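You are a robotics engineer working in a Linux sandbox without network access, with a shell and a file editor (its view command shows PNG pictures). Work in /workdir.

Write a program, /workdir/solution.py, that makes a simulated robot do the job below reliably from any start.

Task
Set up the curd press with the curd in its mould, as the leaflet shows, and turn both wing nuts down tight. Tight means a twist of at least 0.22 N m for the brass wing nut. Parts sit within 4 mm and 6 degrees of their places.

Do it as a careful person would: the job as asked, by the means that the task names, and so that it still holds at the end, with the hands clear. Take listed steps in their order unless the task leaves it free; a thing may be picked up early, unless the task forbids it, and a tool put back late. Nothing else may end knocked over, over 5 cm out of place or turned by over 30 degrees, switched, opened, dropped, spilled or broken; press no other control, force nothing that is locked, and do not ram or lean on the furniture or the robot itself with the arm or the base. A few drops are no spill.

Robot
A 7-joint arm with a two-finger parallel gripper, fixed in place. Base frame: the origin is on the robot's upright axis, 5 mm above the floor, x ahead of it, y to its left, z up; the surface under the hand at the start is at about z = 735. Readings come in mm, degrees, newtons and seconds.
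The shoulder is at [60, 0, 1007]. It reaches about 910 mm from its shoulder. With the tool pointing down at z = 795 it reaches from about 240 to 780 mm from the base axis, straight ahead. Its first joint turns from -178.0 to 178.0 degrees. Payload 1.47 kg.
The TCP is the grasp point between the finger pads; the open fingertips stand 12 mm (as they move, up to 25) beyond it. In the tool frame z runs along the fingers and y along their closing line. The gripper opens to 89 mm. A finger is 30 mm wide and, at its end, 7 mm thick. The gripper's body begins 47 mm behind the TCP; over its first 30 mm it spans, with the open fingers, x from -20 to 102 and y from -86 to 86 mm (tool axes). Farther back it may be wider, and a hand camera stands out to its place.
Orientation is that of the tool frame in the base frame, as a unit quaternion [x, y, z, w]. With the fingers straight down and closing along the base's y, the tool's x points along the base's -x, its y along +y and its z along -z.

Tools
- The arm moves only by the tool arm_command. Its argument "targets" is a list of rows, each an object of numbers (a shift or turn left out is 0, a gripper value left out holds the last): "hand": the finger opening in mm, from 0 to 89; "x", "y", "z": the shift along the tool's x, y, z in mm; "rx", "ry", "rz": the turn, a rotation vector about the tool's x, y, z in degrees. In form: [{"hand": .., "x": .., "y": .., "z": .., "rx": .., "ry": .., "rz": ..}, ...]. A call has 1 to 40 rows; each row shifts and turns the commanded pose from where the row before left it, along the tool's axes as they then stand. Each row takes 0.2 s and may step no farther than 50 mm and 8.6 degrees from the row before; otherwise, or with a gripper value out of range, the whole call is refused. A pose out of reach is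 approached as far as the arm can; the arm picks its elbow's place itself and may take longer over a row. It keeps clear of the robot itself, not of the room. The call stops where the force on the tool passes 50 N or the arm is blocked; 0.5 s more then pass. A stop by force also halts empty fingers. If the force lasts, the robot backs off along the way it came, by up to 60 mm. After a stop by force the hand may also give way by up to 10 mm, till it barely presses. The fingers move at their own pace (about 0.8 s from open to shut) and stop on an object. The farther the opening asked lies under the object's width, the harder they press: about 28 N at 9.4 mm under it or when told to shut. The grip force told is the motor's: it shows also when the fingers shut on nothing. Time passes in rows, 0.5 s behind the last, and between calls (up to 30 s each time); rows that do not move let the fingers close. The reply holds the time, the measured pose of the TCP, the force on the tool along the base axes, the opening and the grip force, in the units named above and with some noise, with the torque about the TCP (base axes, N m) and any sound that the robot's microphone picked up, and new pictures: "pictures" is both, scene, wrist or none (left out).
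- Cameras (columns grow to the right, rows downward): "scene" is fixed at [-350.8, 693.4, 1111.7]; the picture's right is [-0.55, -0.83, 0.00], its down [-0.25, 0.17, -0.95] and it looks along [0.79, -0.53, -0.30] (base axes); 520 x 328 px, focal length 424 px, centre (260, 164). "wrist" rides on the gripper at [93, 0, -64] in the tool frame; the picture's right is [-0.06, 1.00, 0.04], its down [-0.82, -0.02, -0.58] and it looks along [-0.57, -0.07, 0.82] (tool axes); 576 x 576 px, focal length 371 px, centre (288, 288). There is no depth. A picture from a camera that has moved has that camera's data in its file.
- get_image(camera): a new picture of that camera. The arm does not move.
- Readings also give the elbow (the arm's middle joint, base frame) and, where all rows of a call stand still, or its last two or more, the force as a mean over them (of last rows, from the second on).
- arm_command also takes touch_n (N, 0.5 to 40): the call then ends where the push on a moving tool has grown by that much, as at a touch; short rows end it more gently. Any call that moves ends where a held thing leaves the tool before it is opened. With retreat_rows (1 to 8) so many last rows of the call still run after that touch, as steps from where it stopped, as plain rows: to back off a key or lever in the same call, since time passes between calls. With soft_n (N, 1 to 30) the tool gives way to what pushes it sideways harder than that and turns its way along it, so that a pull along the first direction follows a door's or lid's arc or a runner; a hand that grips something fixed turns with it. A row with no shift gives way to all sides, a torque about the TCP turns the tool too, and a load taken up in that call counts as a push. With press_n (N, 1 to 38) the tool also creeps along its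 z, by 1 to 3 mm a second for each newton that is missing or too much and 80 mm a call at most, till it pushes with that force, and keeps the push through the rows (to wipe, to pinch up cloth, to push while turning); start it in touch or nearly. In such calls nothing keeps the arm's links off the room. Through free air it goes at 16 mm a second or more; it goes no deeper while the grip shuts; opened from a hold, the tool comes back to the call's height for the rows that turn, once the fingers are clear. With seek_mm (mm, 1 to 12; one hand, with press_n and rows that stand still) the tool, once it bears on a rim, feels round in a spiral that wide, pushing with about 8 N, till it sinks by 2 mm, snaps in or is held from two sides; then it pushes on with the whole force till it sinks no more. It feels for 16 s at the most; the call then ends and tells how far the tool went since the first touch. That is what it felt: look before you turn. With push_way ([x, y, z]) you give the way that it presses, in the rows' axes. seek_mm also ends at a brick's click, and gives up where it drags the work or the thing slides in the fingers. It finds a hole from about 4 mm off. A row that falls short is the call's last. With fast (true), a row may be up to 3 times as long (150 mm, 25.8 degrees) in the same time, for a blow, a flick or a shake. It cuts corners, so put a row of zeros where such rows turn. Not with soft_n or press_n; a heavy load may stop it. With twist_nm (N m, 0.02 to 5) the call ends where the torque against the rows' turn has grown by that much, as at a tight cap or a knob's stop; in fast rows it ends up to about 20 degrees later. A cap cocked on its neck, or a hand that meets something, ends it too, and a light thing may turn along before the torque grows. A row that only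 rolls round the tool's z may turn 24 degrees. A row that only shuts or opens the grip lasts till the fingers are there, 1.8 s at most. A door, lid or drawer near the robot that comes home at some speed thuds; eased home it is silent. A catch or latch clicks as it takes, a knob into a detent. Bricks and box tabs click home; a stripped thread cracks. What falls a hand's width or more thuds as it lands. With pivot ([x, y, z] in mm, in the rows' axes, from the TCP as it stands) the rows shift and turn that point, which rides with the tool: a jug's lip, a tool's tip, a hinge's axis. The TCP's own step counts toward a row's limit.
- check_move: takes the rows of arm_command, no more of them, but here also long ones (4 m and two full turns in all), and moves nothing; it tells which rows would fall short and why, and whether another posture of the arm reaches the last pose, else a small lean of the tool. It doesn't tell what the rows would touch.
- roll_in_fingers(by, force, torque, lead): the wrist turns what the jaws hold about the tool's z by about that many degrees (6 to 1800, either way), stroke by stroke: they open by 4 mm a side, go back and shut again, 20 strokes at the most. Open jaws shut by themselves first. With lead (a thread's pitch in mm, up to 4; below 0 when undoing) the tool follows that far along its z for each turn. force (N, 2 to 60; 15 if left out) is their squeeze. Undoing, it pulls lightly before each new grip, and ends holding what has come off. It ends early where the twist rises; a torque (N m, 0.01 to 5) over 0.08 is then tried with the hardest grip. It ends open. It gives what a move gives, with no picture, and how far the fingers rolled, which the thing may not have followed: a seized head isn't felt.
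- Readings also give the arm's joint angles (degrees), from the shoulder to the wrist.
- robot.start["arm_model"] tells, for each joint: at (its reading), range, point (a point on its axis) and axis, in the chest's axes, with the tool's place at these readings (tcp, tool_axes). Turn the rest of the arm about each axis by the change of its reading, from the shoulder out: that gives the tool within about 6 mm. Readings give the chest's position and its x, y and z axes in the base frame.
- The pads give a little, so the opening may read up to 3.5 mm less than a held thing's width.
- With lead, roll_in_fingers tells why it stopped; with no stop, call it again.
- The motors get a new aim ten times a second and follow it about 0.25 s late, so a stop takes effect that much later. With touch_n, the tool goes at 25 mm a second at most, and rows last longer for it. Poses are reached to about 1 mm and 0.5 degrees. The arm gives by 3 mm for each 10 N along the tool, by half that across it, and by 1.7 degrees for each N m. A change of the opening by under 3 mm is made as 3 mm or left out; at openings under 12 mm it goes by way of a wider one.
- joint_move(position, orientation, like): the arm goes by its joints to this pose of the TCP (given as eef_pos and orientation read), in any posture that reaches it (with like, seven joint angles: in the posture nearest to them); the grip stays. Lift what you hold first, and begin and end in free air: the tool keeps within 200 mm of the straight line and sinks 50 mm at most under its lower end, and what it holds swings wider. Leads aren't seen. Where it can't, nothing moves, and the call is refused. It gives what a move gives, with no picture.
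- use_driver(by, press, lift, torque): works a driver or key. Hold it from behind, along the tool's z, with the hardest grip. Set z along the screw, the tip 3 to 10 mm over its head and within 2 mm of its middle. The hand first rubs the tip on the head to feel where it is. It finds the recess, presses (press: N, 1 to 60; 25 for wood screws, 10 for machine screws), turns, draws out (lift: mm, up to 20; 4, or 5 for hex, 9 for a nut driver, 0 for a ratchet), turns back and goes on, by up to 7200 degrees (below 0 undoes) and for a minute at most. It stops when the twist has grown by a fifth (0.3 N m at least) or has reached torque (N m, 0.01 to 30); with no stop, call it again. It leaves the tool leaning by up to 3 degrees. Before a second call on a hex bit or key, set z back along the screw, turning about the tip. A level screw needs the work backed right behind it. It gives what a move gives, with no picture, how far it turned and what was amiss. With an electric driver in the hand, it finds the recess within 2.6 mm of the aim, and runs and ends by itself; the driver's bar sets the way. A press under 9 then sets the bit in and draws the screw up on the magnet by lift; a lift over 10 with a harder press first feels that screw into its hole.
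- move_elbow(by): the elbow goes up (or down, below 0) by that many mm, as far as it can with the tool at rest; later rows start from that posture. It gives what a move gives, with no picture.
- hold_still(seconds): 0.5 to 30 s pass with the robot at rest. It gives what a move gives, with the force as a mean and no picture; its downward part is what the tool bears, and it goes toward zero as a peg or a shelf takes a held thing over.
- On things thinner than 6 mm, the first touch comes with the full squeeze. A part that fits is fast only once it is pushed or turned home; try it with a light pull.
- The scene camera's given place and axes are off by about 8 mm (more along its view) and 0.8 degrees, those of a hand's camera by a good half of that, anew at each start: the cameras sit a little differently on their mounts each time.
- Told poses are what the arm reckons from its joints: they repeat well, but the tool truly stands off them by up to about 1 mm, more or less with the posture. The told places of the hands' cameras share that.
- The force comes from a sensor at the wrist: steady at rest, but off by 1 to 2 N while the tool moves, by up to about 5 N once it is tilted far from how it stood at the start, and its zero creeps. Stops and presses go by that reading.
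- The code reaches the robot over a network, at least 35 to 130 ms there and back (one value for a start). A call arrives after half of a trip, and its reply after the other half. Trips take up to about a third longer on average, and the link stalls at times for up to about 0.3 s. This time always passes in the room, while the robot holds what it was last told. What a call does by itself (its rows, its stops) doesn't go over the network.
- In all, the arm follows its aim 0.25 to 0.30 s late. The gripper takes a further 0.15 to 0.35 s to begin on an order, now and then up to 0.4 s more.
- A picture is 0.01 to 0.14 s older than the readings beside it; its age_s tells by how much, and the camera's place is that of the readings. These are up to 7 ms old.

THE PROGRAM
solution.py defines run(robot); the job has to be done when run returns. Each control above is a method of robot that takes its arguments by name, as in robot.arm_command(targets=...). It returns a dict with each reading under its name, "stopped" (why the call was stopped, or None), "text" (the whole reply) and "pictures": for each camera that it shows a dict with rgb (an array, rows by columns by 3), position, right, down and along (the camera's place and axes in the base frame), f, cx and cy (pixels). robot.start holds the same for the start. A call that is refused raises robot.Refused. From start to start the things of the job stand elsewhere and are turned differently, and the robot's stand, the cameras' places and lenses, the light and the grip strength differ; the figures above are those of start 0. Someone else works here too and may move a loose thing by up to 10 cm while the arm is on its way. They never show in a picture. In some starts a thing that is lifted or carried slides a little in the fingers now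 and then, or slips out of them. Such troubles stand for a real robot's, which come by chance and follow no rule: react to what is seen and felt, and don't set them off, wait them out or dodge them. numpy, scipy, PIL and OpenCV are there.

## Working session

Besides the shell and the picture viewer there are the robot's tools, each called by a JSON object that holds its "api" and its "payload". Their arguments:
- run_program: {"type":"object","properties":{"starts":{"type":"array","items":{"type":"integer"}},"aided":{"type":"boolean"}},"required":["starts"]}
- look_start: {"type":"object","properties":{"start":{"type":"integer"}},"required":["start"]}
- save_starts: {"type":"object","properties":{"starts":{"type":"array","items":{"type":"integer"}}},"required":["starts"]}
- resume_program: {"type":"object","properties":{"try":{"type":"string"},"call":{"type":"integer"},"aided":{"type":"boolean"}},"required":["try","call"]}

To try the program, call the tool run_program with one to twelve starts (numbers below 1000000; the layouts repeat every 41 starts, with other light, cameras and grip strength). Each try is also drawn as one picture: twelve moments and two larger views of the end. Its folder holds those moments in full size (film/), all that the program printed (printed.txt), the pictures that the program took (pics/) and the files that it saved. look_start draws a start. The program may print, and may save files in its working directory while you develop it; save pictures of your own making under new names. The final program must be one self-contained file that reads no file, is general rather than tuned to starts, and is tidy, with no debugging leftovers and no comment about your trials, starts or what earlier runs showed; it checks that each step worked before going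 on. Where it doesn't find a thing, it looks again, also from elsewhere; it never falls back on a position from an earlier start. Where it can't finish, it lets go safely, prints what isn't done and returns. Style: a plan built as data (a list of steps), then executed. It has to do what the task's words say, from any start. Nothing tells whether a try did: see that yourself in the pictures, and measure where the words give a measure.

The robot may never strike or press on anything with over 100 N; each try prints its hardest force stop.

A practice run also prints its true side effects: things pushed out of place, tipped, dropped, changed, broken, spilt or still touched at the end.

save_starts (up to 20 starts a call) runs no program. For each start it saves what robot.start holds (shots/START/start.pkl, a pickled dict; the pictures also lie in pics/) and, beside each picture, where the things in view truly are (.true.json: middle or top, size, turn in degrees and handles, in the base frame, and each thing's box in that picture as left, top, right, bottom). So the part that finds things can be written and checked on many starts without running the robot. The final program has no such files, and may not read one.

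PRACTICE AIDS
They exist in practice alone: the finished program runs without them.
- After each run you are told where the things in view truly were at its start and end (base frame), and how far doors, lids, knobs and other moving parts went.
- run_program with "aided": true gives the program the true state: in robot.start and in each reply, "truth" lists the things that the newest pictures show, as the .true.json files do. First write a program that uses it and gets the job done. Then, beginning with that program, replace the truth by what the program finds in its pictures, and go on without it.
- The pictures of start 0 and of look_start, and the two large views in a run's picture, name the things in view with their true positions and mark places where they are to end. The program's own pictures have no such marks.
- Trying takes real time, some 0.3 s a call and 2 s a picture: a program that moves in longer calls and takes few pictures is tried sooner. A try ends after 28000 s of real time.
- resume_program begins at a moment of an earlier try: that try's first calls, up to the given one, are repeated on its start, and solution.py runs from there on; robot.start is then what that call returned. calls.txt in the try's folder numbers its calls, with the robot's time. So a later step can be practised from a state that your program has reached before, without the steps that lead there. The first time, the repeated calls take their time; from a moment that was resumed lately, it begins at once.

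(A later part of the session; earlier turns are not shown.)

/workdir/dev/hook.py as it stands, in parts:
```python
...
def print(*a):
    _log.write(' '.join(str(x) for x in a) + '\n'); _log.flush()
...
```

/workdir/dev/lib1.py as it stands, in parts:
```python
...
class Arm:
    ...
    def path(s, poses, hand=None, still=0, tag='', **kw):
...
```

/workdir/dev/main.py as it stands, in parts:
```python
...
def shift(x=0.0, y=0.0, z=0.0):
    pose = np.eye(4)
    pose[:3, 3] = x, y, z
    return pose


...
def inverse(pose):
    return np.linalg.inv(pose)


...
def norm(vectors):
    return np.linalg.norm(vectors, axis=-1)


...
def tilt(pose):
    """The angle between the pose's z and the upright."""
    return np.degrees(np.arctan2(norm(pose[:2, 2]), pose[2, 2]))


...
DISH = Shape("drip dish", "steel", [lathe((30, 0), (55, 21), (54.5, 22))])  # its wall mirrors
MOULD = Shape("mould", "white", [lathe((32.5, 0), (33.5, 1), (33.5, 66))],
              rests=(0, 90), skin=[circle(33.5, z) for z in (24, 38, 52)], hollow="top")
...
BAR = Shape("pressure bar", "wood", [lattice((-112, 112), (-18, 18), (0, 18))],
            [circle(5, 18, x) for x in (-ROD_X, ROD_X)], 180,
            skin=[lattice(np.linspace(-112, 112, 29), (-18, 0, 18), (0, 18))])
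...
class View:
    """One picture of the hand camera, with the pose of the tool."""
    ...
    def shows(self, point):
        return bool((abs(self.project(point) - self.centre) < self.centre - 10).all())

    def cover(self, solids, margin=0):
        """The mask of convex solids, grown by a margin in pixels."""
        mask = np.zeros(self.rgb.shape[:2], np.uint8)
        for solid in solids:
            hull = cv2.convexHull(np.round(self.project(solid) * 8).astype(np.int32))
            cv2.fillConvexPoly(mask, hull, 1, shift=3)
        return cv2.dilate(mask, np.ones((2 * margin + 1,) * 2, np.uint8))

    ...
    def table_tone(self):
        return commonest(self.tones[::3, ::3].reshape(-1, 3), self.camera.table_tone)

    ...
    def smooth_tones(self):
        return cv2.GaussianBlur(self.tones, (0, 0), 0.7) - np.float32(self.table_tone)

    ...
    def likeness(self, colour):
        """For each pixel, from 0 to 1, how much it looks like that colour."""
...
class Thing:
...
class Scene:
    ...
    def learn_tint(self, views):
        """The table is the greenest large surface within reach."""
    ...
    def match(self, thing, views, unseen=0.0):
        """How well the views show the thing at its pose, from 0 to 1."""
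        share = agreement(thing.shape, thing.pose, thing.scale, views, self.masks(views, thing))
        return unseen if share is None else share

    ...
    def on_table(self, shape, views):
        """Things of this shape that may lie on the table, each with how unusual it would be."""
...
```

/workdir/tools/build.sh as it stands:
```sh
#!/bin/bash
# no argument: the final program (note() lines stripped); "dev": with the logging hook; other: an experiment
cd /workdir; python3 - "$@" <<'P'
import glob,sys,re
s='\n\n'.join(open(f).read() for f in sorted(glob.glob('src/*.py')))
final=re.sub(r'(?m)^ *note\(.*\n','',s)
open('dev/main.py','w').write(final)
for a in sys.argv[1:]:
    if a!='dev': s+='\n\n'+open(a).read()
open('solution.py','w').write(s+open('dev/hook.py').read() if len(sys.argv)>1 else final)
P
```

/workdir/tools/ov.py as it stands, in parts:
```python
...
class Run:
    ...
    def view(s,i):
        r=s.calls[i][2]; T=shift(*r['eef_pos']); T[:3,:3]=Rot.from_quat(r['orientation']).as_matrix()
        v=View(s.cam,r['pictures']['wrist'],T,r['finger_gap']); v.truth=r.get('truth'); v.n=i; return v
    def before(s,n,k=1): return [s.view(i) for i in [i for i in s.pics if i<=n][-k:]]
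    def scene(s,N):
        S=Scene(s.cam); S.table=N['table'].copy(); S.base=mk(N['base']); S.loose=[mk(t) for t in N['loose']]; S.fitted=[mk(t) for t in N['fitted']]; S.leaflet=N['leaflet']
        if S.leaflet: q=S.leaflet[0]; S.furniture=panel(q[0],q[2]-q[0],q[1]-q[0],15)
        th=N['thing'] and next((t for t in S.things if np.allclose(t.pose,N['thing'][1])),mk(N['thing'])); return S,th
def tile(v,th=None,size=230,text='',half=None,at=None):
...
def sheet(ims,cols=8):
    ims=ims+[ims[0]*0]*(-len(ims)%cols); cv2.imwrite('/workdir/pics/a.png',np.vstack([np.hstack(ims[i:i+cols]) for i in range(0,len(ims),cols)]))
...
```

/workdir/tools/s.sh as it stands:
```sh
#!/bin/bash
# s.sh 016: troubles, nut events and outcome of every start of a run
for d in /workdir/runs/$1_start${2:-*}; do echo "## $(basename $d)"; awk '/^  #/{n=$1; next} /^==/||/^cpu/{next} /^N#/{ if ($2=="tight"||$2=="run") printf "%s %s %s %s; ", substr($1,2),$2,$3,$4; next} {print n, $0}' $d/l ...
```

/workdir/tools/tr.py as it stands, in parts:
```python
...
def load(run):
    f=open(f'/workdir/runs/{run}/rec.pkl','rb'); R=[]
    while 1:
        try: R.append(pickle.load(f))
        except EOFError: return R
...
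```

{"api": "run_program", "payload": {"starts": [301,303,312,313,314,315,316,317]}}

```text
start 301: the program ran to its end; ended at 1716 s after 646 calls; force stops 0; side effects: none; picture: runs/036_start301/film.png
truly, at the start (base frame, mm): curd press base middle [547.0, 179.0, 831.0], turned -66.0 degrees; steel drip dish middle [420.0, 362.0, 744.0], turned -44.0 degrees; white mould middle [300.0, 480.0, 765.0], turned -115.0 degrees; round curd middle [497.0, 608.0, 756.0], turned -154.0 degrees; blue follower disc middle [304.0, 618.0, 751.0], turned 156.0 degrees; wooden pusher block middle [854.0, -6.0, 755.0], turned -99.0 degrees; pressure bar middle [592.0, -80.0, 742.0], turned 123.0 degrees; black spacer middle [908.0, -117.0, 742.0], turned 40.0 degrees; black spacer middle [767.0, -101.0, 742.0], turned 150.0 degrees; brass wing nut middle [699.0, -33.0, 741.0], turned -55.0 degrees; small slate board middle [435.0, 567.0, 736.0], turned -77.0 degrees
truly, at the end (base frame, mm): curd press base middle [547.0, 179.0, 831.0], turned -66.0 degrees; steel drip dish middle [547.0, 181.0, 782.0], turned -49.0 degrees; white mould middle [547.0, 180.0, 807.0], turned 144.0 degrees; blue follower disc middle [548.0, 180.0, 838.0], turned 50.0 degrees; wooden pusher block middle [547.0, 181.0, 853.0], turned -127.0 degrees; pressure bar middle [547.0, 180.0, 884.0], turned 114.0 degrees; black spacer middle [514.0, 254.0, 901.0], turned 93.0 degrees; black spacer middle [581.0, 104.0, 902.0], turned 143.0 degrees; brass wing nut middle [581.0, 104.0, 921.0], turned 130.0 degrees; brass wing nut middle [513.0, 254.0, 921.0], turned -175.0 degrees; leaflet middle [793.0, 310.0, 865.0], turned -49.0 degrees
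truly, parts that move: baking counter top first drawer slides from 0 (shut) to 435 (open) mm: 0 at the start, 0 to 0 on the way, 0 at the end; baking counter second first drawer slides from 0 (shut) to 435 (open) mm: 0 at the start, 0 to 0 on the way, 0 at the end
The press is set up and both wing nuts are tight.

start 303: the program ran to its end; ended at 1562 s after 591 calls; force stops 0; side effects: none; picture: runs/036_start303/film.png
truly, at the start (base frame, mm): curd press base middle [481.0, 26.0, 838.0], turned 95.0 degrees; steel drip dish middle [407.0, 229.0, 744.0], turned 180.0 degrees; white mould middle [533.0, -476.0, 767.0], turned -124.0 degrees; round curd middle [668.0, 331.0, 758.0], turned -110.0 degrees; blue follower disc middle [353.0, 431.0, 752.0], turned 114.0 degrees; wooden pusher block middle [471.0, 398.0, 756.0], turned -90.0 degrees; pressure bar middle [580.0, -366.0, 742.0], turned 11.0 degrees; black spacer middle [516.0, -213.0, 742.0], turned 169.0 degrees; black spacer middle [417.0, -167.0, 742.0], turned 20.0 degrees; brass wing nut middle [462.0, -506.0, 741.0], turned 52.0 degrees; brass wing nut middle [622.0, -275.0, 741.0], turned 93.0 degrees; yellow mug middle [489.0, -725.0, 945.0], turned -129.0 degrees
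truly, at the end (base frame, mm): curd press base middle [481.0, 26.0, 838.0], turned 94.0 degrees; steel drip dish middle [481.0, 26.0, 785.0], turned -29.0 degrees; white mould middle [481.0, 26.0, 812.0], turned 110.0 degrees; blue follower disc middle [481.0, 26.0, 845.0], turned 4.0 degrees; wooden pusher block middle [481.0, 26.0, 862.0], turned -179.0 degrees; pressure bar middle [481.0, 27.0, 895.0], turned -86.0 degrees; black spacer middle [487.0, -62.0, 914.0], turned 175.0 degrees; black spacer middle [473.0, 114.0, 914.0], turned 122.0 degrees; brass wing nut middle [474.0, 115.0, 935.0], turned 7.0 degrees; brass wing nut middle [487.0, -62.0, 936.0], turned 42.0 degrees; leaflet middle [762.0, -35.0, 871.0], turned -83.0 degrees
truly, parts that move: pod machine lid turns from 0 (shut) to 95 (open) degrees: -0 at the start, -0 to -0 on the way, -0 at the end; baking counter top first drawer slides from 0 (shut) to 435 (open) mm: 0 at the start, 0 to 0 on the way, 0 at the end; baking counter second first drawer slides from 0 (shut) to 435 (open) mm: 0 at the start, 0 to 0 on the way, 0 at the end
The press is set up and both wing nuts are tight.

start 312: the program ran to its end; ended at 1598 s after 619 calls; force stops 0; side effects: none; picture: runs/036_start312/film.png
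truly, at the start (base frame, mm): curd press base middle [450.0, 187.0, 852.0], turned -144.0 degrees; steel drip dish middle [260.0, 298.0, 755.0], turned -147.0 degrees; white mould middle [112.0, 389.0, 778.0], turned -46.0 degrees; round curd middle [249.0, 508.0, 771.0], turned 13.0 degrees; blue follower disc middle [208.0, 405.0, 763.0], turned -137.0 degrees; wooden pusher block middle [802.0, -92.0, 768.0], turned 67.0 degrees; pressure bar middle [624.0, 4.0, 753.0], turned 144.0 degrees; black spacer middle [557.0, -5.0, 753.0], turned -73.0 degrees; black spacer middle [732.0, -189.0, 753.0], turned 173.0 degrees; brass wing nut middle [671.0, -168.0, 752.0], turned -50.0 degrees; brass wing nut middle [614.0, 92.0, 752.0], turned -56.0 degrees
truly, at the end (base frame, mm): curd press base middle [450.0, 187.0, 852.0], turned -144.0 degrees; steel drip dish middle [449.0, 187.0, 797.0], turned 125.0 degrees; white mould middle [450.0, 188.0, 825.0], turned -111.0 degrees; blue follower disc middle [451.0, 188.0, 859.0], turned 154.0 degrees; wooden pusher block middle [452.0, 187.0, 876.0], turned -36.0 degrees; pressure bar middle [451.0, 188.0, 911.0], turned -144.0 degrees; black spacer middle [376.0, 134.0, 930.0], turned -48.0 degrees; black spacer middle [525.0, 241.0, 930.0], turned 88.0 degrees; brass wing nut middle [376.0, 134.0, 952.0], turned 127.0 degrees; brass wing nut middle [525.0, 241.0, 952.0], turned -159.0 degrees; leaflet middle [652.0, 372.0, 877.0], turned -42.0 degrees
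truly, parts that move: baking counter top first drawer slides from 0 (shut) to 435 (open) mm: 0 at the start, 0 to 0 on the way, 0 at the end; baking counter second first drawer slides from 0 (shut) to 435 (open) mm: 0 at the start, 0 to 0 on the way, 0 at the end
put on the first wing nut: the wing nut slipped out of the fingers
The press is set up and both wing nuts are tight.

start 313: the program ran to its end; ended at 1447 s after 555 calls; force stops 0; side effects: none; picture: runs/036_start313/film.png
truly, at the start (base frame, mm): curd press base middle [413.0, 312.0, 843.0], turned -19.0 degrees; steel drip dish middle [215.0, 415.0, 758.0], turned -24.0 degrees; white mould middle [67.0, 425.0, 779.0], turned -7.0 degrees; round curd middle [264.0, 540.0, 774.0], turned 69.0 degrees; blue follower disc middle [600.0, 110.0, 766.0], turned 156.0 degrees; wooden pusher block middle [0.0, 457.0, 770.0], turned -174.0 degrees; pressure bar middle [724.0, 228.0, 756.0], turned 30.0 degrees; black spacer middle [705.0, 55.0, 757.0], turned -42.0 degrees; black spacer middle [831.0, 31.0, 757.0], turned -48.0 degrees; brass wing nut middle [873.0, 141.0, 756.0], turned 34.0 degrees; brass wing nut middle [604.0, 266.0, 756.0], turned -144.0 degrees
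truly, at the end (base frame, mm): curd press base middle [409.0, 307.0, 843.0], turned -16.0 degrees; steel drip dish middle [411.0, 307.0, 795.0], turned 171.0 degrees; white mould middle [411.0, 306.0, 819.0], turned -125.0 degrees; blue follower disc middle [411.0, 306.0, 849.0], turned 159.0 degrees; wooden pusher block middle [411.0, 306.0, 864.0], turned 119.0 degrees; pressure bar middle [410.0, 307.0, 894.0], turned -16.0 degrees; black spacer middle [486.0, 284.0, 911.0], turned -8.0 degrees; black spacer middle [334.0, 328.0, 910.0], turned -168.0 degrees; brass wing nut middle [333.0, 329.0, 930.0], turned -109.0 degrees; brass wing nut middle [486.0, 285.0, 930.0], turned 135.0 degrees; leaflet middle [582.0, 547.0, 875.0], turned -33.0 degrees
truly, parts that move: baking counter top first drawer slides from 0 (shut) to 435 (open) mm: 0 at the start, 0 to 0 on the way, 0 at the end; baking counter second first drawer slides from 0 (shut) to 435 (open) mm: 0 at the start, 0 to 0 on the way, 0 at the end
The press is set up and both wing nuts are tight.

start 314: the program ran to its end; ended at 1940 s after 720 calls; force stops 0; side effects: none; picture: runs/036_start314/film.png
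truly, at the start (base frame, mm): curd press base middle [634.0, 120.0, 835.0], turned 46.0 degrees; steel drip dish middle [399.0, 292.0, 742.0], turned -69.0 degrees; white mould middle [319.0, 521.0, 765.0], turned -46.0 degrees; round curd middle [564.0, 315.0, 753.0], turned 24.0 degrees; blue follower disc middle [336.0, 378.0, 751.0], turned 135.0 degrees; wooden pusher block middle [480.0, 187.0, 755.0], turned -43.0 degrees; pressure bar middle [767.0, -112.0, 740.0], turned -55.0 degrees; black spacer middle [808.0, -37.0, 740.0], turned -24.0 degrees; black spacer middle [792.0, -260.0, 740.0], turned 94.0 degrees; brass wing nut middle [678.0, -110.0, 740.0], turned -55.0 degrees; brass wing nut middle [775.0, 47.0, 740.0], turned -172.0 degrees
truly, at the end (base frame, mm): curd press base middle [634.0, 120.0, 835.0], turned 46.0 degrees; steel drip dish middle [633.0, 119.0, 783.0], turned -173.0 degrees; white mould middle [634.0, 119.0, 810.0], turned -105.0 degrees; blue follower disc middle [634.0, 120.0, 842.0], turned 87.0 degrees; wooden pusher block middle [635.0, 120.0, 859.0], turned 22.0 degrees; pressure bar middle [634.0, 120.0, 891.0], turned 46.0 degrees; black spacer middle [573.0, 58.0, 910.0], turned -9.0 degrees; black spacer middle [695.0, 183.0, 910.0], turned 23.0 degrees; brass wing nut middle [573.0, 57.0, 931.0], turned -56.0 degrees; brass wing nut middle [695.0, 182.0, 931.0], turned 15.0 degrees; leaflet middle [835.0, 322.0, 868.0], turned -51.0 degrees
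truly, parts that move: baking counter top first drawer slides from 0 (shut) to 435 (open) mm: 0 at the start, 0 to 0 on the way, 0 at the end
put the drip dish in the ring: the drip dish wasn't taken: the fingers didn't get round it
The press is set up and both wing nuts are tight.

start 315: the program ran to its end; ended at 2301 s after 924 calls; force stops 0; side effects: none; picture: runs/036_start315/film.png
truly, at the start (base frame, mm): curd press base middle [579.0, 88.0, 849.0], turned -86.0 degrees; steel drip dish middle [450.0, 284.0, 756.0], turned 90.0 degrees; white mould middle [377.0, 413.0, 778.0], turned -56.0 degrees; round curd middle [620.0, 442.0, 772.0], turned -101.0 degrees; blue follower disc middle [416.0, 577.0, 764.0], turned -20.0 degrees; wooden pusher block middle [562.0, -274.0, 768.0], turned 144.0 degrees; pressure bar middle [750.0, -252.0, 754.0], turned -52.0 degrees; black spacer middle [469.0, -28.0, 754.0], turned -126.0 degrees; black spacer middle [535.0, -220.0, 754.0], turned 116.0 degrees; brass wing nut middle [620.0, -125.0, 753.0], turned -57.0 degrees; brass wing nut middle [712.0, -94.0, 753.0], turned -165.0 degrees; leaflet middle [833.0, 142.0, 887.0], turned -78.0 degrees
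truly, at the end (base frame, mm): curd press base middle [579.0, 88.0, 849.0], turned -87.0 degrees; steel drip dish middle [578.0, 89.0, 796.0], turned 52.0 degrees; white mould middle [578.0, 89.0, 823.0], turned -70.0 degrees; blue follower disc middle [579.0, 88.0, 856.0], turned -29.0 degrees; wooden pusher block middle [579.0, 89.0, 872.0], turned -108.0 degrees; pressure bar middle [579.0, 88.0, 905.0], turned 93.0 degrees; black spacer middle [574.0, 175.0, 924.0], turned 48.0 degrees; black spacer middle [583.0, 0.0, 924.0], turned 128.0 degrees; brass wing nut middle [573.0, 175.0, 945.0], turned 36.0 degrees; brass wing nut middle [584.0, 0.0, 945.0], turned 106.0 degrees; leaflet middle [833.0, 142.0, 887.0], turned -78.0 degrees; small slate board middle [591.0, 450.0, 747.0], turned -95.0 degrees
stand the mould in the dish: the mould is nowhere to be seen
stand the mould in the dish: the mould is nowhere to be seen
stand the mould in the dish: the mould wasn't taken: it isn't where it was
stand the mould in the dish: the mould is nowhere to be seen
The press is set up and both wing nuts are tight.

start 316: the program ran to its end; ended at 1621 s after 629 calls; force stops 0; side effects: none; picture: runs/036_start316/film.png
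truly, at the start (base frame, mm): curd press base middle [493.0, 270.0, 828.0], turned -59.0 degrees; steel drip dish middle [356.0, 449.0, 744.0], turned 94.0 degrees; white mould middle [217.0, 503.0, 764.0], turned -10.0 degrees; round curd middle [400.0, 754.0, 753.0], turned -32.0 degrees; blue follower disc middle [220.0, 729.0, 751.0], turned -42.0 degrees; wooden pusher block middle [616.0, 136.0, 755.0], turned -21.0 degrees; pressure bar middle [693.0, 104.0, 742.0], turned -146.0 degrees; black spacer middle [726.0, -16.0, 742.0], turned -9.0 degrees; black spacer middle [758.0, 64.0, 742.0], turned -99.0 degrees; brass wing nut middle [558.0, 54.0, 742.0], turned 175.0 degrees; brass wing nut middle [648.0, -12.0, 742.0], turned 142.0 degrees
truly, at the end (base frame, mm): curd press base middle [491.0, 269.0, 828.0], turned -58.0 degrees; steel drip dish middle [491.0, 269.0, 781.0], turned -113.0 degrees; white mould middle [491.0, 269.0, 805.0], turned 10.0 degrees; blue follower disc middle [492.0, 269.0, 834.0], turned -28.0 degrees; wooden pusher block middle [491.0, 269.0, 849.0], turned 111.0 degrees; pressure bar middle [491.0, 268.0, 879.0], turned -58.0 degrees; black spacer middle [448.0, 335.0, 895.0], turned -92.0 degrees; black spacer middle [532.0, 201.0, 896.0], turned -109.0 degrees; brass wing nut middle [449.0, 336.0, 915.0], turned 34.0 degrees; brass wing nut middle [532.0, 202.0, 915.0], turned 90.0 degrees; leaflet middle [648.0, 434.0, 867.0], turned -50.0 degrees
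truly, parts that move: baking counter top first drawer slides from 0 (shut) to 435 (open) mm: 0 at the start, 0 to 0 on the way, 0 at the end
stand the mould in the dish: the mould wasn't taken: it isn't where it was
The press is set up and both wing nuts are tight.

start 317: the program ran to its end; ended at 2019 s after 812 calls; force stops 0; side effects: none; picture: runs/036_start317/film.png
truly, at the start (base frame, mm): curd press base middle [524.0, 252.0, 844.0], turned -42.0 degrees; steel drip dish middle [326.0, 364.0, 748.0], turned -84.0 degrees; white mould middle [267.0, 486.0, 771.0], turned 33.0 degrees; round curd middle [328.0, 582.0, 765.0], turned -117.0 degrees; blue follower disc middle [759.0, 87.0, 757.0], turned 39.0 degrees; wooden pusher block middle [214.0, 591.0, 761.0], turned 90.0 degrees; pressure bar middle [745.0, -19.0, 746.0], turned 25.0 degrees; black spacer middle [749.0, -162.0, 746.0], turned -155.0 degrees; black spacer middle [688.0, -217.0, 746.0], turned 141.0 degrees; brass wing nut middle [830.0, -89.0, 746.0], turned 68.0 degrees; brass wing nut middle [565.0, -14.0, 746.0], turned -178.0 degrees; yellow mug middle [728.0, -431.0, 949.0], turned -136.0 degrees
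truly, at the end (base frame, mm): curd press base middle [524.0, 253.0, 844.0], turned -43.0 degrees; steel drip dish middle [523.0, 253.0, 790.0], turned 42.0 degrees; white mould middle [523.0, 254.0, 817.0], turned -31.0 degrees; round curd middle [523.0, 255.0, 809.0], turned 171.0 degrees; blue follower disc middle [523.0, 252.0, 851.0], turned 72.0 degrees; wooden pusher block middle [523.0, 252.0, 868.0], turned 19.0 degrees; pressure bar middle [524.0, 252.0, 902.0], turned -43.0 degrees; black spacer middle [589.0, 191.0, 921.0], turned 87.0 degrees; black spacer middle [458.0, 313.0, 921.0], turned 58.0 degrees; brass wing nut middle [458.0, 313.0, 942.0], turned 0.0 degrees; brass wing nut middle [590.0, 192.0, 942.0], turned 166.0 degrees; leaflet middle [779.0, 362.0, 860.0], turned -60.0 degrees; small slate board middle [369.0, 565.0, 740.0], turned -45.0 degrees
truly, parts that move: pod machine lid turns from 0 (shut) to 95 (open) degrees: -0 at the start, -0 to -0 on the way, -0 at the end; baking counter top first drawer slides from 0 (shut) to 435 (open) mm: 0 at the start, 0 to 0 on the way, 0 at the end; baking counter second first drawer slides from 0 (shut) to 435 (open) mm: 0 at the start, 0 to 0 on the way, 0 at the end
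put the drip dish in the ring: the drip dish slipped out of the fingers
stand the mould in the dish: the mould slipped out of the fingers
stand the mould in the dish: the mould wasn't taken: the fingers didn't get round it
put on the second wing nut: the wing nut slipped out of the fingers
The press is set up and both wing nuts are tight.
```

```bash
cd /workdir; cat tools/tr.py | head -20; cat > tools/shove.py <<'E'
# shove.py globs: calls of aided runs in which the base truly moved
import sys,os; sys.path.insert(0,'/workdir/tools')
from ov import *
from tr import load
for d in sorted(sum([glob.glob('/workdir/runs/'+a) for a in sys.argv[1:]],[])):
    C=load(os.path.basename(d)); last=None; out=[]
    for n,(name,kw,r) in enumerate(C):
        b=[t for t in r.get('truth') or [] if t['name']=='curd press base']
        if not b: continue
        p=np.r_[b[0]['centre'][:2],b[0]['yaw']]
        if last is None: first=p
        elif norm(p-last)>.6:
            rows=kw.get('targets',[{}]); out.append('%d:%s%s %.1f/%.1f'%(n,'hand%d'%rows[0]['hand'] if 'hand' in rows[0] else 'rz%.1f'%rows[0].get('rz',0),'seek'*('seek_mm' in kw),norm((p-last)[:2]),(p-last)[2]))
        last=p
    print(os.path.basename(d),'tot %.1f/%.1f'%(norm((last-first)[:2]),(last-first)[2]),*out[:7])
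E
python3 tools/shove.py '023_*' '024_*' '027_*' | cut -c1-200
```

```text
#!/usr/bin/env python3
# tr.py RUN from to [step]: true state of the press parts over calls (aided runs)
import pickle,sys,numpy as np
def load(run):
    f=open(f'/workdir/runs/{run}/rec.pkl','rb'); R=[]
    while 1:
        try: R.append(pickle.load(f))
        except EOFError: return R
if __name__=='__main__':
    R=load(sys.argv[1]); last=None
    for n in range(int(sys.argv[2]),min(len(R),int(sys.argv[3])+1),int(sys.argv[4]) if len(sys.argv)>4 else 1):
        name,kw,d=R[n]; T=d.get('truth') or []
        b=[t for t in T if 'base' in t['name']]
        if not b: continue
        b=b[0]; z0=b['foot_top_z'][0]; s=(b['foot_top_z'][1]-z0)/203
        o=f"base {b['centre'][0]:.0f},{b['centre'][1]:.0f},{b['yaw']}"
        for t in T:
            if any(k in t['name'] for k in ('bar','spacer','nut','block')) and t['foot_top_z'][0]>z0+60:
                o+=f" |{t['name'].split()[-1][:3]} z{(t['centre'][2]-z0)/s:.1f} t{t['tilt']}"+(f" y{t['yaw']}" if 'nut' in t['name'] else '')
        if o!=last: print(n,o,'Tz',d['wrist_torque'][2])
023_start10 tot 1.0/0.0 477:hand0 1.0/0.0
023_start24 tot 0.0/0.0
023_start26 tot 0.0/0.0
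023_start27 tot 1.0/-1.0 319:rz0.0seek 1.0/0.0 369:rz15.0 1.0/0.0 457:rz15.0 1.0/0.0 523:rz3.0 1.0/0.0 574:rz3.0 1.0/0.0 610:rz0.5 0.0/-1.0
023_start5 tot 0.0/0.0 412:rz15.0 1.0/0.0 417:rz15.0 1.0/0.0 606:hand0 1.0/0.0 607:rz3.0 1.0/0.0
023_start8 tot 1.4/0.0 327:rz-0.0 1.0/0.0 383:rz3.0 1.0/0.0 521:hand0 0.0/1.0 588:hand0 0.0/-1.0
024_start24 tot 0.0/0.0
024_start26 tot 1.0/0.0 334:hand0 1.0/0.0 354:hand0 1.0/0.0 486:hand0 1.0/0.0 517:hand0 1.0/0.0 519:rz0.5 1.0/0.0
024_start28 tot 1.0/-1.0 341:rz0.0seek 1.0/0.0 370:hand0 0.0/-1.0 558:rz3.0 0.0/1.0 612:rz0.5 0.0/-1.0
024_start29 tot 1.4/0.0 376:hand0 1.0/0.0 413:rz3.0 0.0/-1.0 419:rz3.0 0.0/1.0 477:rz0.0seek 1.0/0.0
024_start30 tot 0.0/0.0
024_start31 tot 0.0/0.0
024_start32 tot 1.4/0.0 344:rz15.0 1.0/0.0 348:hand0 1.0/0.0 350:rz3.0 1.0/0.0 526:rz0.5 1.0/0.0
024_start33 tot 0.0/0.0 437:rz15.0 1.0/0.0 442:rz15.0 1.0/0.0 461:hand0 0.0/1.0 473:rz3.0 0.0/-1.0
027_start31 tot 0.0/0.0 696:hand0 0.0/1.0 718:rz3.0 0.0/-1.0
027_start34 tot 0.0/0.0
027_start35 tot 1.0/0.0 436:hand0 1.0/0.0 467:rz3.0 1.0/0.0 472:hand0 1.0/0.0 474:rz3.0 1.0/0.0 475:hand54 1.4/0.0 539:rz-0.0 1.0/0.0
027_start36 tot 1.0/0.0 450:rz0.0 1.0/0.0
027_start37 tot 1.0/-1.0 378:hand0 0.0/-1.0 477:rz-0.0 0.0/1.0 558:hand0 1.0/-1.0
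027_start38 tot 1.0/0.0 499:rz0.5 1.0/0.0
027_start39 tot 1.0/-1.0 356:rz14.9 0.0/-1.0 371:rz3.0 1.0/0.0 434:rz0.0seek 0.0/1.0 552:hand54 0.0/-1.0 558:hand0 0.0/1.0 563:rz0.5 0.0/-1.0
027_start40 tot 0.0/0.0
```

```bash
cd /workdir && sed -n '1,125p' src/3_vision.py; ls runs/036_start315/pics | head -8; cat runs/036_start315/pics/002_wrist.json | tr -d ' \n' | cut -c1-400
```

```text
# ---------------------------------------------------------------- the hand camera

# Ranges of log(red / green), log(blue / green) and log(green), each less the table's.
COLOURS = {
    "table": ((-0.07, 0.05), (-0.14, 0.08), (-1.0, 0.7)),
    "shade": ((-0.12, 0.02), (-0.45, 0.08), (-1.3, 0.0)),
    "board": ((0.2, 0.65), (-1.3, -0.17), (-1.6, 0.7)),
    "wood": ((0.2, 0.65), (-1.3, -0.17), (-1.6, 0.7)),
    "brass": ((0.1, 0.6), (-4.0, -0.06), (-1.8, 0.9)),
    "cream": ((0.06, 0.3), (-0.5, 0.04), (-0.55, 1.0)),
    "white": ((0.035, 0.25), (-0.14, 0.25), (-0.55, 1.0)),
    "steel": ((0.055, 0.32), (-0.36, 0.2), (-1.9, 0.7)),
    "blue": ((-4.0, -0.2), (0.2, 1.5), (-1.8, 0.7)),
    "black": ((-4.0, 4.0), (-4.0, 4.0), (-6.0, -0.75)),
}
GRAIN = ((-0.12, 0.2), (-0.25, 0.25), (-0.8, 0.2))  # how far a board varies from its usual tone


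def tip_reach(gap):
    """How far the fingertips stand beyond the TCP; they swing on 55 mm links."""
    return np.sqrt(55.0 ** 2 - (gap / 2 - 9) ** 2) - 30


def finger_solids(gap):
    """The fingers and their links as convex pieces in the tool frame."""
    tip, inner = tip_reach(gap), gap / 2
    pieces = [lattice((-15, 15), (inner, inner + 7), (tip - 16, tip)),
              lattice((-15, 15), (inner, inner + 13), (tip - 50, tip - 14)),
              np.vstack([lattice((-15, 15), (inner + 2, inner + 20), (tip - 42,)),
                         lattice((-15, 15), (min(inner, 25), inner + 48), (tip - 75,))])]
    return [piece * [1, side, 1] for piece in pieces for side in (-1, 1)]


def sample(image, pixels):
    """The image at fractional pixels of any array shape; zero outside the image."""
    grid = np.asarray(pixels, np.float32)
    if not grid.size:
        return np.zeros(grid.shape[:-1] + image.shape[2:])
    values = cv2.remap(image, grid.reshape(len(grid), -1, 2), None, cv2.INTER_LINEAR)
    return values.reshape(grid.shape[:-1] + image.shape[2:])


def commonest(tones, guess):
    """The tone at the peak of the hue's density that lies nearest to the guess."""
    for width in (0.08, 0.06, 0.04, 0.03, 0.03):
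        near = norm(tones[:, :2] - guess[:2]) < width
        if near.sum() > 200:
            guess = np.median(tones[near], axis=0)
    return guess


def within(tones, ranges):
    """For each tone, from 0 to 1, how well it lies in the ranges."""
    low, high = np.float32(ranges).T
    inside = np.minimum(tones - low, high - tones) / np.float32([0.04, 0.08, 0.3])
    return np.clip(inside + 0.5, 0, 1).prod(axis=-1)


@dataclass
class Camera:
    """What is learnt of the hand camera: how far it sits off its told place, and its tint."""
    correction: np.ndarray = field(default_factory=lambda: np.eye(4))
    table_tone: np.ndarray = None
    backdrop: Callable = None  # gives the mask of what, in a view, may be mistaken for a part


class View:
    """One picture of the hand camera, with the pose of the tool."""

    def __init__(self, camera, picture, tool, gap):
        self.camera, self.tool, self.gap = camera, tool, gap
        self.rgb = np.ascontiguousarray(picture["rgb"], np.uint8)
        self.focal = picture["f"]
        self.centre = np.array([picture["cx"], picture["cy"]]) - 0.5
        axes = np.column_stack([picture[name] for name in ("right", "down", "along")])
        self.told = shift(*picture["position"]) @ turn(*rotation_vector(axes))
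        self._likeness = {}

    @property
    def tones(self):
        log = np.log(self.rgb.astype(np.float32) + 6)
        return log[..., [0, 2, 1]] - log[..., 1:2] * np.float32([1, 1, 0])

    @property
    def pose(self):
        return self.told @ self.camera.correction

    def project(self, points):
        local = apply(inverse(self.pose), points)
        pixels = self.focal * local[..., :2] / np.maximum(local[..., 2:], 1) + self.centre
        return np.clip(pixels, -5000, 5000)

    def shows(self, point):
        return bool((abs(self.project(point) - self.centre) < self.centre - 10).all())

    def cover(self, solids, margin=0):
        """The mask of convex solids, grown by a margin in pixels."""
        mask = np.zeros(self.rgb.shape[:2], np.uint8)
        for solid in solids:
            hull = cv2.convexHull(np.round(self.project(solid) * 8).astype(np.int32))
            cv2.fillConvexPoly(mask, hull, 1, shift=3)
        return cv2.dilate(mask, np.ones((2 * margin + 1,) * 2, np.uint8))

    def fingers(self, margin):
        return self.cover([apply(self.tool, solid) for solid in finger_solids(self.gap)], margin)

    @cached_property
    def clear(self):
        """1 where the fingers don't hide the scene."""
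        mask = 1 - self.fingers(5).astype(np.float32)
        return np.pad(mask[3:-3, 3:-3], 3)

    @cached_property
    def table_tone(self):
        return commonest(self.tones[::3, ::3].reshape(-1, 3), self.camera.table_tone)

    @property
    def smooth_tones(self):
        return cv2.GaussianBlur(self.tones, (0, 0), 0.7) - np.float32(self.table_tone)

    @cached_property
    def backdrop(self):
        """For each pixel, from 0 to 1, how surely it shows the bare wood of the press base."""
        tones, cover = self.smooth_tones, self.camera.backdrop(self)
        wood = tones[cover * self.likeness("board") > 0.5]
000_scene.json
000_scene.png
000_wrist.json
000_wrist.png
005_wrist.json
005_wrist.png
007_wrist.json
007_wrist.pngcat: runs/036_start315/pics/002_wrist.json: No such file or directory
```

```bash
cd /workdir && cp solution.py bak/solution_036.py && tools/build.sh dev; sed -n '125,160p' src/3_vision.py; grep -n -A22 "^def agreement" src/3_vision.py
```

```text
        wood = tones[cover * self.likeness("board") > 0.5]
        if not len(wood):
            return 0
        return cover * within(tones - np.float32(np.percentile(wood, 45, axis=0)), GRAIN)

    def likeness(self, colour):
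        """For each pixel, from 0 to 1, how much it looks like that colour."""
        if colour not in self._likeness:
            self._likeness[colour] = within(self.smooth_tones, COLOURS[colour])
            if colour == "black":
                self._likeness[colour] *= 1 - self.likeness("shade")
            if colour in ("wood", "brass", "steel", "black"):
                self._likeness[colour] *= 1 - self.backdrop
        return self._likeness[colour]


def match_features(views):
    """Matched features: the told camera poses (n, 2, 4, 4) and the rays in them (n, 2, 3)."""
    sift = cv2.SIFT_create(700, contrastThreshold=0.02, enable_precise_upscale=True)
    found = []
    for view in views:
        grey = cv2.cvtColor(view.rgb, cv2.COLOR_RGB2GRAY)
        keys, descriptors = sift.detectAndCompute(grey, 1 - view.fingers(25))
        if len(keys) > 2:
            flat = (np.array([key.pt for key in keys]) - view.centre) / view.focal
            found.append((view.told, unit(np.c_[flat, np.ones(len(flat))]), descriptors))
    poses, rays = [], []
    for (pose_a, rays_a, a), (pose_b, rays_b, b) in itertools.combinations(found, 2):
        for best, second in cv2.BFMatcher().knnMatch(a, b, k=2):
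            if best.distance < 0.75 * second.distance:
                poses.append((pose_a, pose_b))
                rays.append((rays_a[best.queryIdx], rays_b[best.trainIdx]))
    if len(poses) < 50:
        raise Trouble("the hand camera's pictures have too little in common")
    return np.array(poses), np.array(rays)

286:def agreement(shape, pose, scale, views, masks):
287-    """The share of the outline with the shape's colour inside and not outside; None if unseen."""
288-    shares = []
289-    for view, mask in zip(views, masks):
290-        points, normals = outline(view, [apply(pose, solid * scale) for solid in shape.solids])
291-        lines = view.project(points)[:, None] + np.array([[-2.0], [3.0]]) * normals[:, None]
292-        seen = (sample(mask, lines) > 0.99).all(axis=1)
293-        if seen.sum() > len(seen) * (0.2 if shape in (BASE, BAR) else 0.4):
294-            inside, outside = sample(view.likeness(shape.colour), lines)[seen].T
295-            if shape.colour == "black":  # a deep shadow looks black too, but less so
296-                step = np.diff(sample(view.tones, lines)[seen][..., 2])[:, 0]
297-                outside = np.minimum(outside, np.interp(step, (0.15, 0.45), (1, 0)))
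298-            shares.append(inside * (1 - outside))
299-    return np.hstack(shares).mean() if shares else None
300-
301-
302-def evidence(views, colour, grid, masks, unseen=0.0):
303-    """How much of a colour the views show, on average, at each point of a grid."""
304-    total, count = np.full(grid.shape[:-1], 0.01 * unseen, np.float32), 0.01
305-    for view, mask in zip(views, masks):
306-        pixels = view.project(grid)
307-        seen = sample(mask, pixels)
308-        total, count = total + seen * sample(view.likeness(colour), pixels), count + seen
```

{"api": "run_program", "payload": {"starts": [313,315,222], "aided": true}}

```text
start 313: the program ran to its end; ended at 1423 s after 555 calls; force stops 0; side effects: none; picture: runs/037_start313/film.png
truly, at the start (base frame, mm): curd press base middle [413.0, 312.0, 843.0], turned -19.0 degrees; steel drip dish middle [215.0, 415.0, 758.0], turned -24.0 degrees; white mould middle [67.0, 425.0, 779.0], turned -7.0 degrees; round curd middle [264.0, 540.0, 774.0], turned 69.0 degrees; blue follower disc middle [600.0, 110.0, 766.0], turned 156.0 degrees; wooden pusher block middle [0.0, 457.0, 770.0], turned -174.0 degrees; pressure bar middle [724.0, 228.0, 756.0], turned 30.0 degrees; black spacer middle [705.0, 55.0, 757.0], turned -42.0 degrees; black spacer middle [831.0, 31.0, 757.0], turned -48.0 degrees; brass wing nut middle [873.0, 141.0, 756.0], turned 34.0 degrees; brass wing nut middle [604.0, 266.0, 756.0], turned -144.0 degrees
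truly, at the end (base frame, mm): curd press base middle [412.0, 311.0, 843.0], turned -19.0 degrees; steel drip dish middle [414.0, 311.0, 795.0], turned 164.0 degrees; white mould middle [413.0, 311.0, 819.0], turned -130.0 degrees; blue follower disc middle [413.0, 311.0, 849.0], turned 159.0 degrees; wooden pusher block middle [413.0, 311.0, 864.0], turned 114.0 degrees; pressure bar middle [413.0, 310.0, 894.0], turned -20.0 degrees; black spacer middle [487.0, 285.0, 911.0], turned -14.0 degrees; black spacer middle [338.0, 337.0, 910.0], turned -169.0 degrees; brass wing nut middle [337.0, 338.0, 930.0], turned -113.0 degrees; brass wing nut middle [487.0, 285.0, 930.0], turned -50.0 degrees; leaflet middle [582.0, 547.0, 875.0], turned -33.0 degrees
truly, parts that move: baking counter top first drawer slides from 0 (shut) to 435 (open) mm: 0 at the start, 0 to 0 on the way, 0 at the end; baking counter second first drawer slides from 0 (shut) to 435 (open) mm: 0 at the start, 0 to 0 on the way, 0 at the end

start 315: the program ran to its end; ended at 1832 s after 688 calls; force stops 0; side effects: none; picture: runs/037_start315/film.png
truly, at the start (base frame, mm): curd press base middle [579.0, 88.0, 849.0], turned -86.0 degrees; steel drip dish middle [450.0, 284.0, 756.0], turned 90.0 degrees; white mould middle [377.0, 413.0, 778.0], turned -56.0 degrees; round curd middle [620.0, 442.0, 772.0], turned -101.0 degrees; blue follower disc middle [416.0, 577.0, 764.0], turned -20.0 degrees; wooden pusher block middle [562.0, -274.0, 768.0], turned 144.0 degrees; pressure bar middle [750.0, -252.0, 754.0], turned -52.0 degrees; black spacer middle [469.0, -28.0, 754.0], turned -126.0 degrees; black spacer middle [535.0, -220.0, 754.0], turned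 116.0 degrees; brass wing nut middle [620.0, -125.0, 753.0], turned -57.0 degrees; brass wing nut middle [712.0, -94.0, 753.0], turned -165.0 degrees; leaflet middle [833.0, 142.0, 887.0], turned -78.0 degrees
truly, at the end (base frame, mm): curd press base middle [579.0, 88.0, 849.0], turned -86.0 degrees; steel drip dish middle [578.0, 89.0, 796.0], turned 83.0 degrees; white mould middle [578.0, 89.0, 823.0], turned -43.0 degrees; blue follower disc middle [579.0, 88.0, 856.0], turned -23.0 degrees; wooden pusher block middle [579.0, 89.0, 872.0], turned -123.0 degrees; pressure bar middle [579.0, 88.0, 905.0], turned -87.0 degrees; black spacer middle [573.0, 176.0, 924.0], turned 48.0 degrees; black spacer middle [584.0, 1.0, 924.0], turned 135.0 degrees; brass wing nut middle [573.0, 176.0, 945.0], turned -126.0 degrees; brass wing nut middle [584.0, 1.0, 945.0], turned 103.0 degrees; leaflet middle [833.0, 142.0, 887.0], turned -78.0 degrees; small slate board middle [591.0, 450.0, 747.0], turned -95.0 degrees

start 222: the program ran to its end; ended at 1637 s after 640 calls; force stops 0; side effects: none; picture: runs/037_start222/film.png
truly, at the start (base frame, mm): curd press base middle [450.0, 373.0, 830.0], turned -20.0 degrees; steel drip dish middle [199.0, 471.0, 742.0], turned -25.0 degrees; white mould middle [133.0, 583.0, 764.0], turned -38.0 degrees; round curd middle [551.0, 151.0, 752.0], turned -24.0 degrees; blue follower disc middle [149.0, 748.0, 750.0], turned 17.0 degrees; wooden pusher block middle [317.0, 694.0, 760.0], turned 65.0 degrees; pressure bar middle [680.0, 148.0, 740.0], turned -133.0 degrees; black spacer middle [712.0, 22.0, 740.0], turned -178.0 degrees; black spacer middle [621.0, 271.0, 740.0], turned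 63.0 degrees; brass wing nut middle [739.0, -28.0, 740.0], turned -3.0 degrees; brass wing nut middle [630.0, 202.0, 740.0], turned 115.0 degrees; leaflet middle [651.0, 521.0, 857.0], turned -40.0 degrees
truly, at the end (base frame, mm): curd press base middle [450.0, 372.0, 830.0], turned -20.0 degrees; steel drip dish middle [449.0, 373.0, 780.0], turned 145.0 degrees; white mould middle [450.0, 372.0, 805.0], turned -99.0 degrees; blue follower disc middle [450.0, 373.0, 836.0], turned -49.0 degrees; wooden pusher block middle [451.0, 373.0, 852.0], turned 13.0 degrees; pressure bar middle [449.0, 373.0, 883.0], turned 160.0 degrees; black spacer middle [527.0, 345.0, 900.0], turned 82.0 degrees; black spacer middle [372.0, 401.0, 900.0], turned 164.0 degrees; brass wing nut middle [373.0, 401.0, 920.0], turned 150.0 degrees; brass wing nut middle [527.0, 344.0, 920.0], turned -113.0 degrees; leaflet middle [651.0, 521.0, 857.0], turned -40.0 degrees; small slate board middle [318.0, 685.0, 735.0], turned 5.0 degrees
truly, parts that move: pod machine lid turns from 0 (shut) to 95 (open) degrees: -0 at the start, -0 to -0 on the way, -0 at the end; baking counter top first drawer slides from 0 (shut) to 435 (open) mm: 0 at the start, 0 to 0 on the way, 0 at the end; baking counter second first drawer slides from 0 (shut) to 435 (open) mm: 0 at the start, 0 to 0 on the way, 0 at the end
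```

```bash
cd /workdir; tools/s.sh 037 | sed -E 's/[0-9]+ run [0-9]+ -?[0-9.]+; //g' | cut -c1-120; python3 tools/shove.py '037_*'; cat > /tmp/g.py <<'E'
import sys; sys.path.insert(0,'/workdir/tools')
from ov import *
R=Run('037_start315'); N=[N for N in R.notes if 'table felt' in N['text']][0]; print(N['text']); S,_=R.scene(N)
th=Thing(MOULD,shift(377,413,S.level),S.scale); ims=[];b=[]
vs=[v for v in R.before(N['n'],13) if v.shows(th.middle)][:7]
for v in vs:
    m=v.cover(th.solids)*v.clear>0; t=v.smooth_tones[m]
    print(v.n,'%.2f'%S.match(th,[v]),np.percentile(t,(20,50,80),axis=0).T.round(2).tolist())
    ims.append(tile(v,th,200)); v.rgb=np.uint8(np.dstack([v.likeness('white'),v.likeness('table'),0*v.clear])*255); b.append(tile(v,th,200))
sheet(ims+b,len(ims))
E
python3 /tmp/g.py
```

```text
## 037_start222
##417 second nut: nut slipped out of fingers
###608 tight 2172 0.46; #627 tight 2246 0.52; #636 tight 2180 0.47; #640 DONE
## 037_start313
###523 tight 2002 0.46; #542 tight 2076 0.54; #551 tight 2010 0.44; #555 DONE
## 037_start315
#216 slide bar over rods: pressure bar wasn't taken: it isn't where it was
######641 tight 2644 0.57; #674 tight 2713 0.64; #684 tight 2652 0.51; #688 DONE
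037_start222 tot 1.0/0.0 342:hand0 1.0/0.0 357:hand0 1.0/0.0 362:hand0 1.0/0.0 383:hand0 1.0/0.0 506:hand0 1.0/0.0 544:rz15.0 1.0/0.0 553:hand0 1.0/0.0
037_start313 tot 1.4/0.0 331:hand0 1.0/0.0 357:rz15.0 1.0/0.0 361:hand0 1.0/0.0 366:hand0 1.0/0.0 378:rz3.0 1.0/0.0 432:rz0.0 1.0/0.0
037_start315 tot 0.0/0.0
table felt 0.99 level 743.72 loose 10
10 0.00 [[0.07, 0.1, 0.2], [-0.24, -0.0, 0.05], [-1.37, -0.22, 0.03]]
12 0.00 [[0.07, 0.16, 0.18], [-0.16, -0.1, 0.07], [-1.34, -1.15, -0.04]]
14 0.00 [[0.03, 0.07, 0.16], [-0.17, 0.04, 0.11], [-1.51, -0.38, -0.05]]
21 0.00 [[0.05, 0.08, 0.09], [0.0, 0.03, 0.07], [-0.25, -0.07, 0.1]]
23 0.00 [[0.02, 0.06, 0.08], [-0.0, 0.03, 0.07], [-0.37, -0.17, -0.07]]
```

View /workdir/pics/a.png

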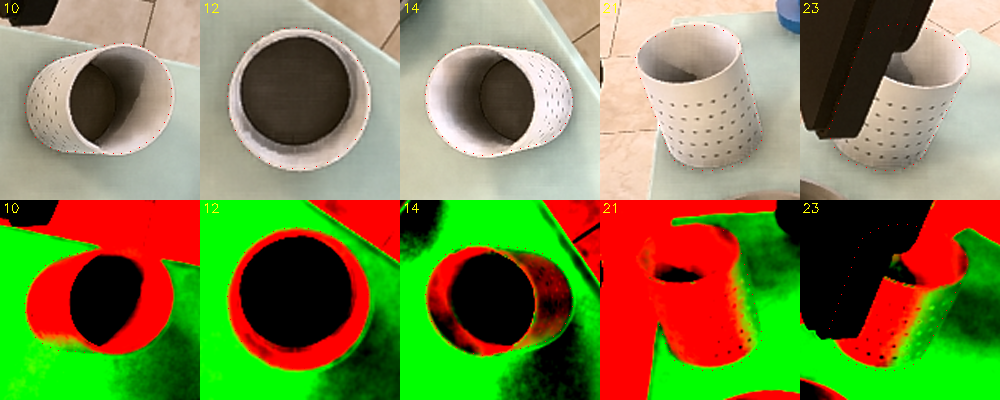

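```bash
cd /workdir && cat > tools/raw.py <<'E'
# raw.py: views of a hook-free run (mount taken from a dev run of the same start)
import sys,json; sys.path.insert(0,'/workdir/tools')
from ov import *
def raw_views(name,R,cam,lo,hi,gap=89):
    v0=R.view(0); mount=inverse(v0.tool)@v0.told; out=[]
    for f in sorted(glob.glob(f'/workdir/runs/{name}/pics/*_wrist.json')):
        n=int(f.split('/')[-1].split('_')[0])
        if lo<=n<=hi:
            j=json.load(open(f)); j['rgb']=cv2.imread(f[:-4]+'png')[...,::-1]
            v=View(cam,j,None,gap); v.tool=v.told@inverse(mount); v.n=n; out.append(v)
    return out
E
cat runs/036_start315/pics/005_wrist.json | tr -d ' \n' | cut -c1-300; echo; cat > /tmp/g.py <<'E'
import sys; sys.path.insert(0,'/workdir/tools')
from raw import *
R=Run('037_start315'); N=[N for N in R.notes if 'table felt' in N['text']][0]; S,_=R.scene(N)
vs=raw_views('036_start315',R,R.cam,1,35); print(len(vs),R.cam.table_tone.round(3).tolist()); S.learn_tint(vs[:7]); print(R.cam.table_tone.round(3).tolist())
S.loose=[t for t in S.loose if t.shape in (BAR,DISH)]
for t,d in S.on_table(MOULD,vs): print(t.middle,round(tilt(t.pose)),d,'%.2f'%S.match(t,[v for v in vs if v.shows(t.middle)]))
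th=Thing(MOULD,shift(377,413,S.level),S.scale); ims=[];b=[]
for v in [v for v in vs if v.shows(th.middle)]:
    print(v.n,'%.2f'%S.match(th,[v]),v.table_tone.round(3).tolist())
    ims.append(tile(v,None,260)); v.rgb=np.uint8(np.dstack([v.likeness('white'),v.likeness('table'),0*v.clear])*255); b.append(tile(v,None,260))
sheet(ims+b,len(ims))
E
python3 /tmp/g.py 2>&1 | sed -E 's/(\.[0-9]{3})[0-9]+/\1/g'
```

```text
{"position":[418.6,-319.6,1229.6],"right":[-0.6874,-0.726,-0.024],"down":[-0.7163,0.683,-0.1428],"along":[0.1201,-0.081,-0.9895],"f":439.5,"cx":288.0,"cy":288.0,"age_s":0.021}

12 [0.019, -0.141, 5.307]
[0.019, -0.140, 5.318]
[624.8 443.5 787.8] 0 0 0.30
[377.1 414.2 778.3] 0 1 0.63
[ 451.  -141.8  776.3] 0 2 0.07
[630.1 442.9 778.5] 90 1 0.19
[377.2 414.4 778.6] 90 2 0.33
[ 450.9 -133.2  781. ] 90 3 0.08
12 0.73 [0.0, -0.128, 5.219]
14 0.95 [0.0, -0.131, 5.302]
17 0.48 [0.012, -0.112, 5.520]
26 0.35 [0.017, -0.137, 5.268]
28 0.35 [0.017, -0.135, 5.268]
```

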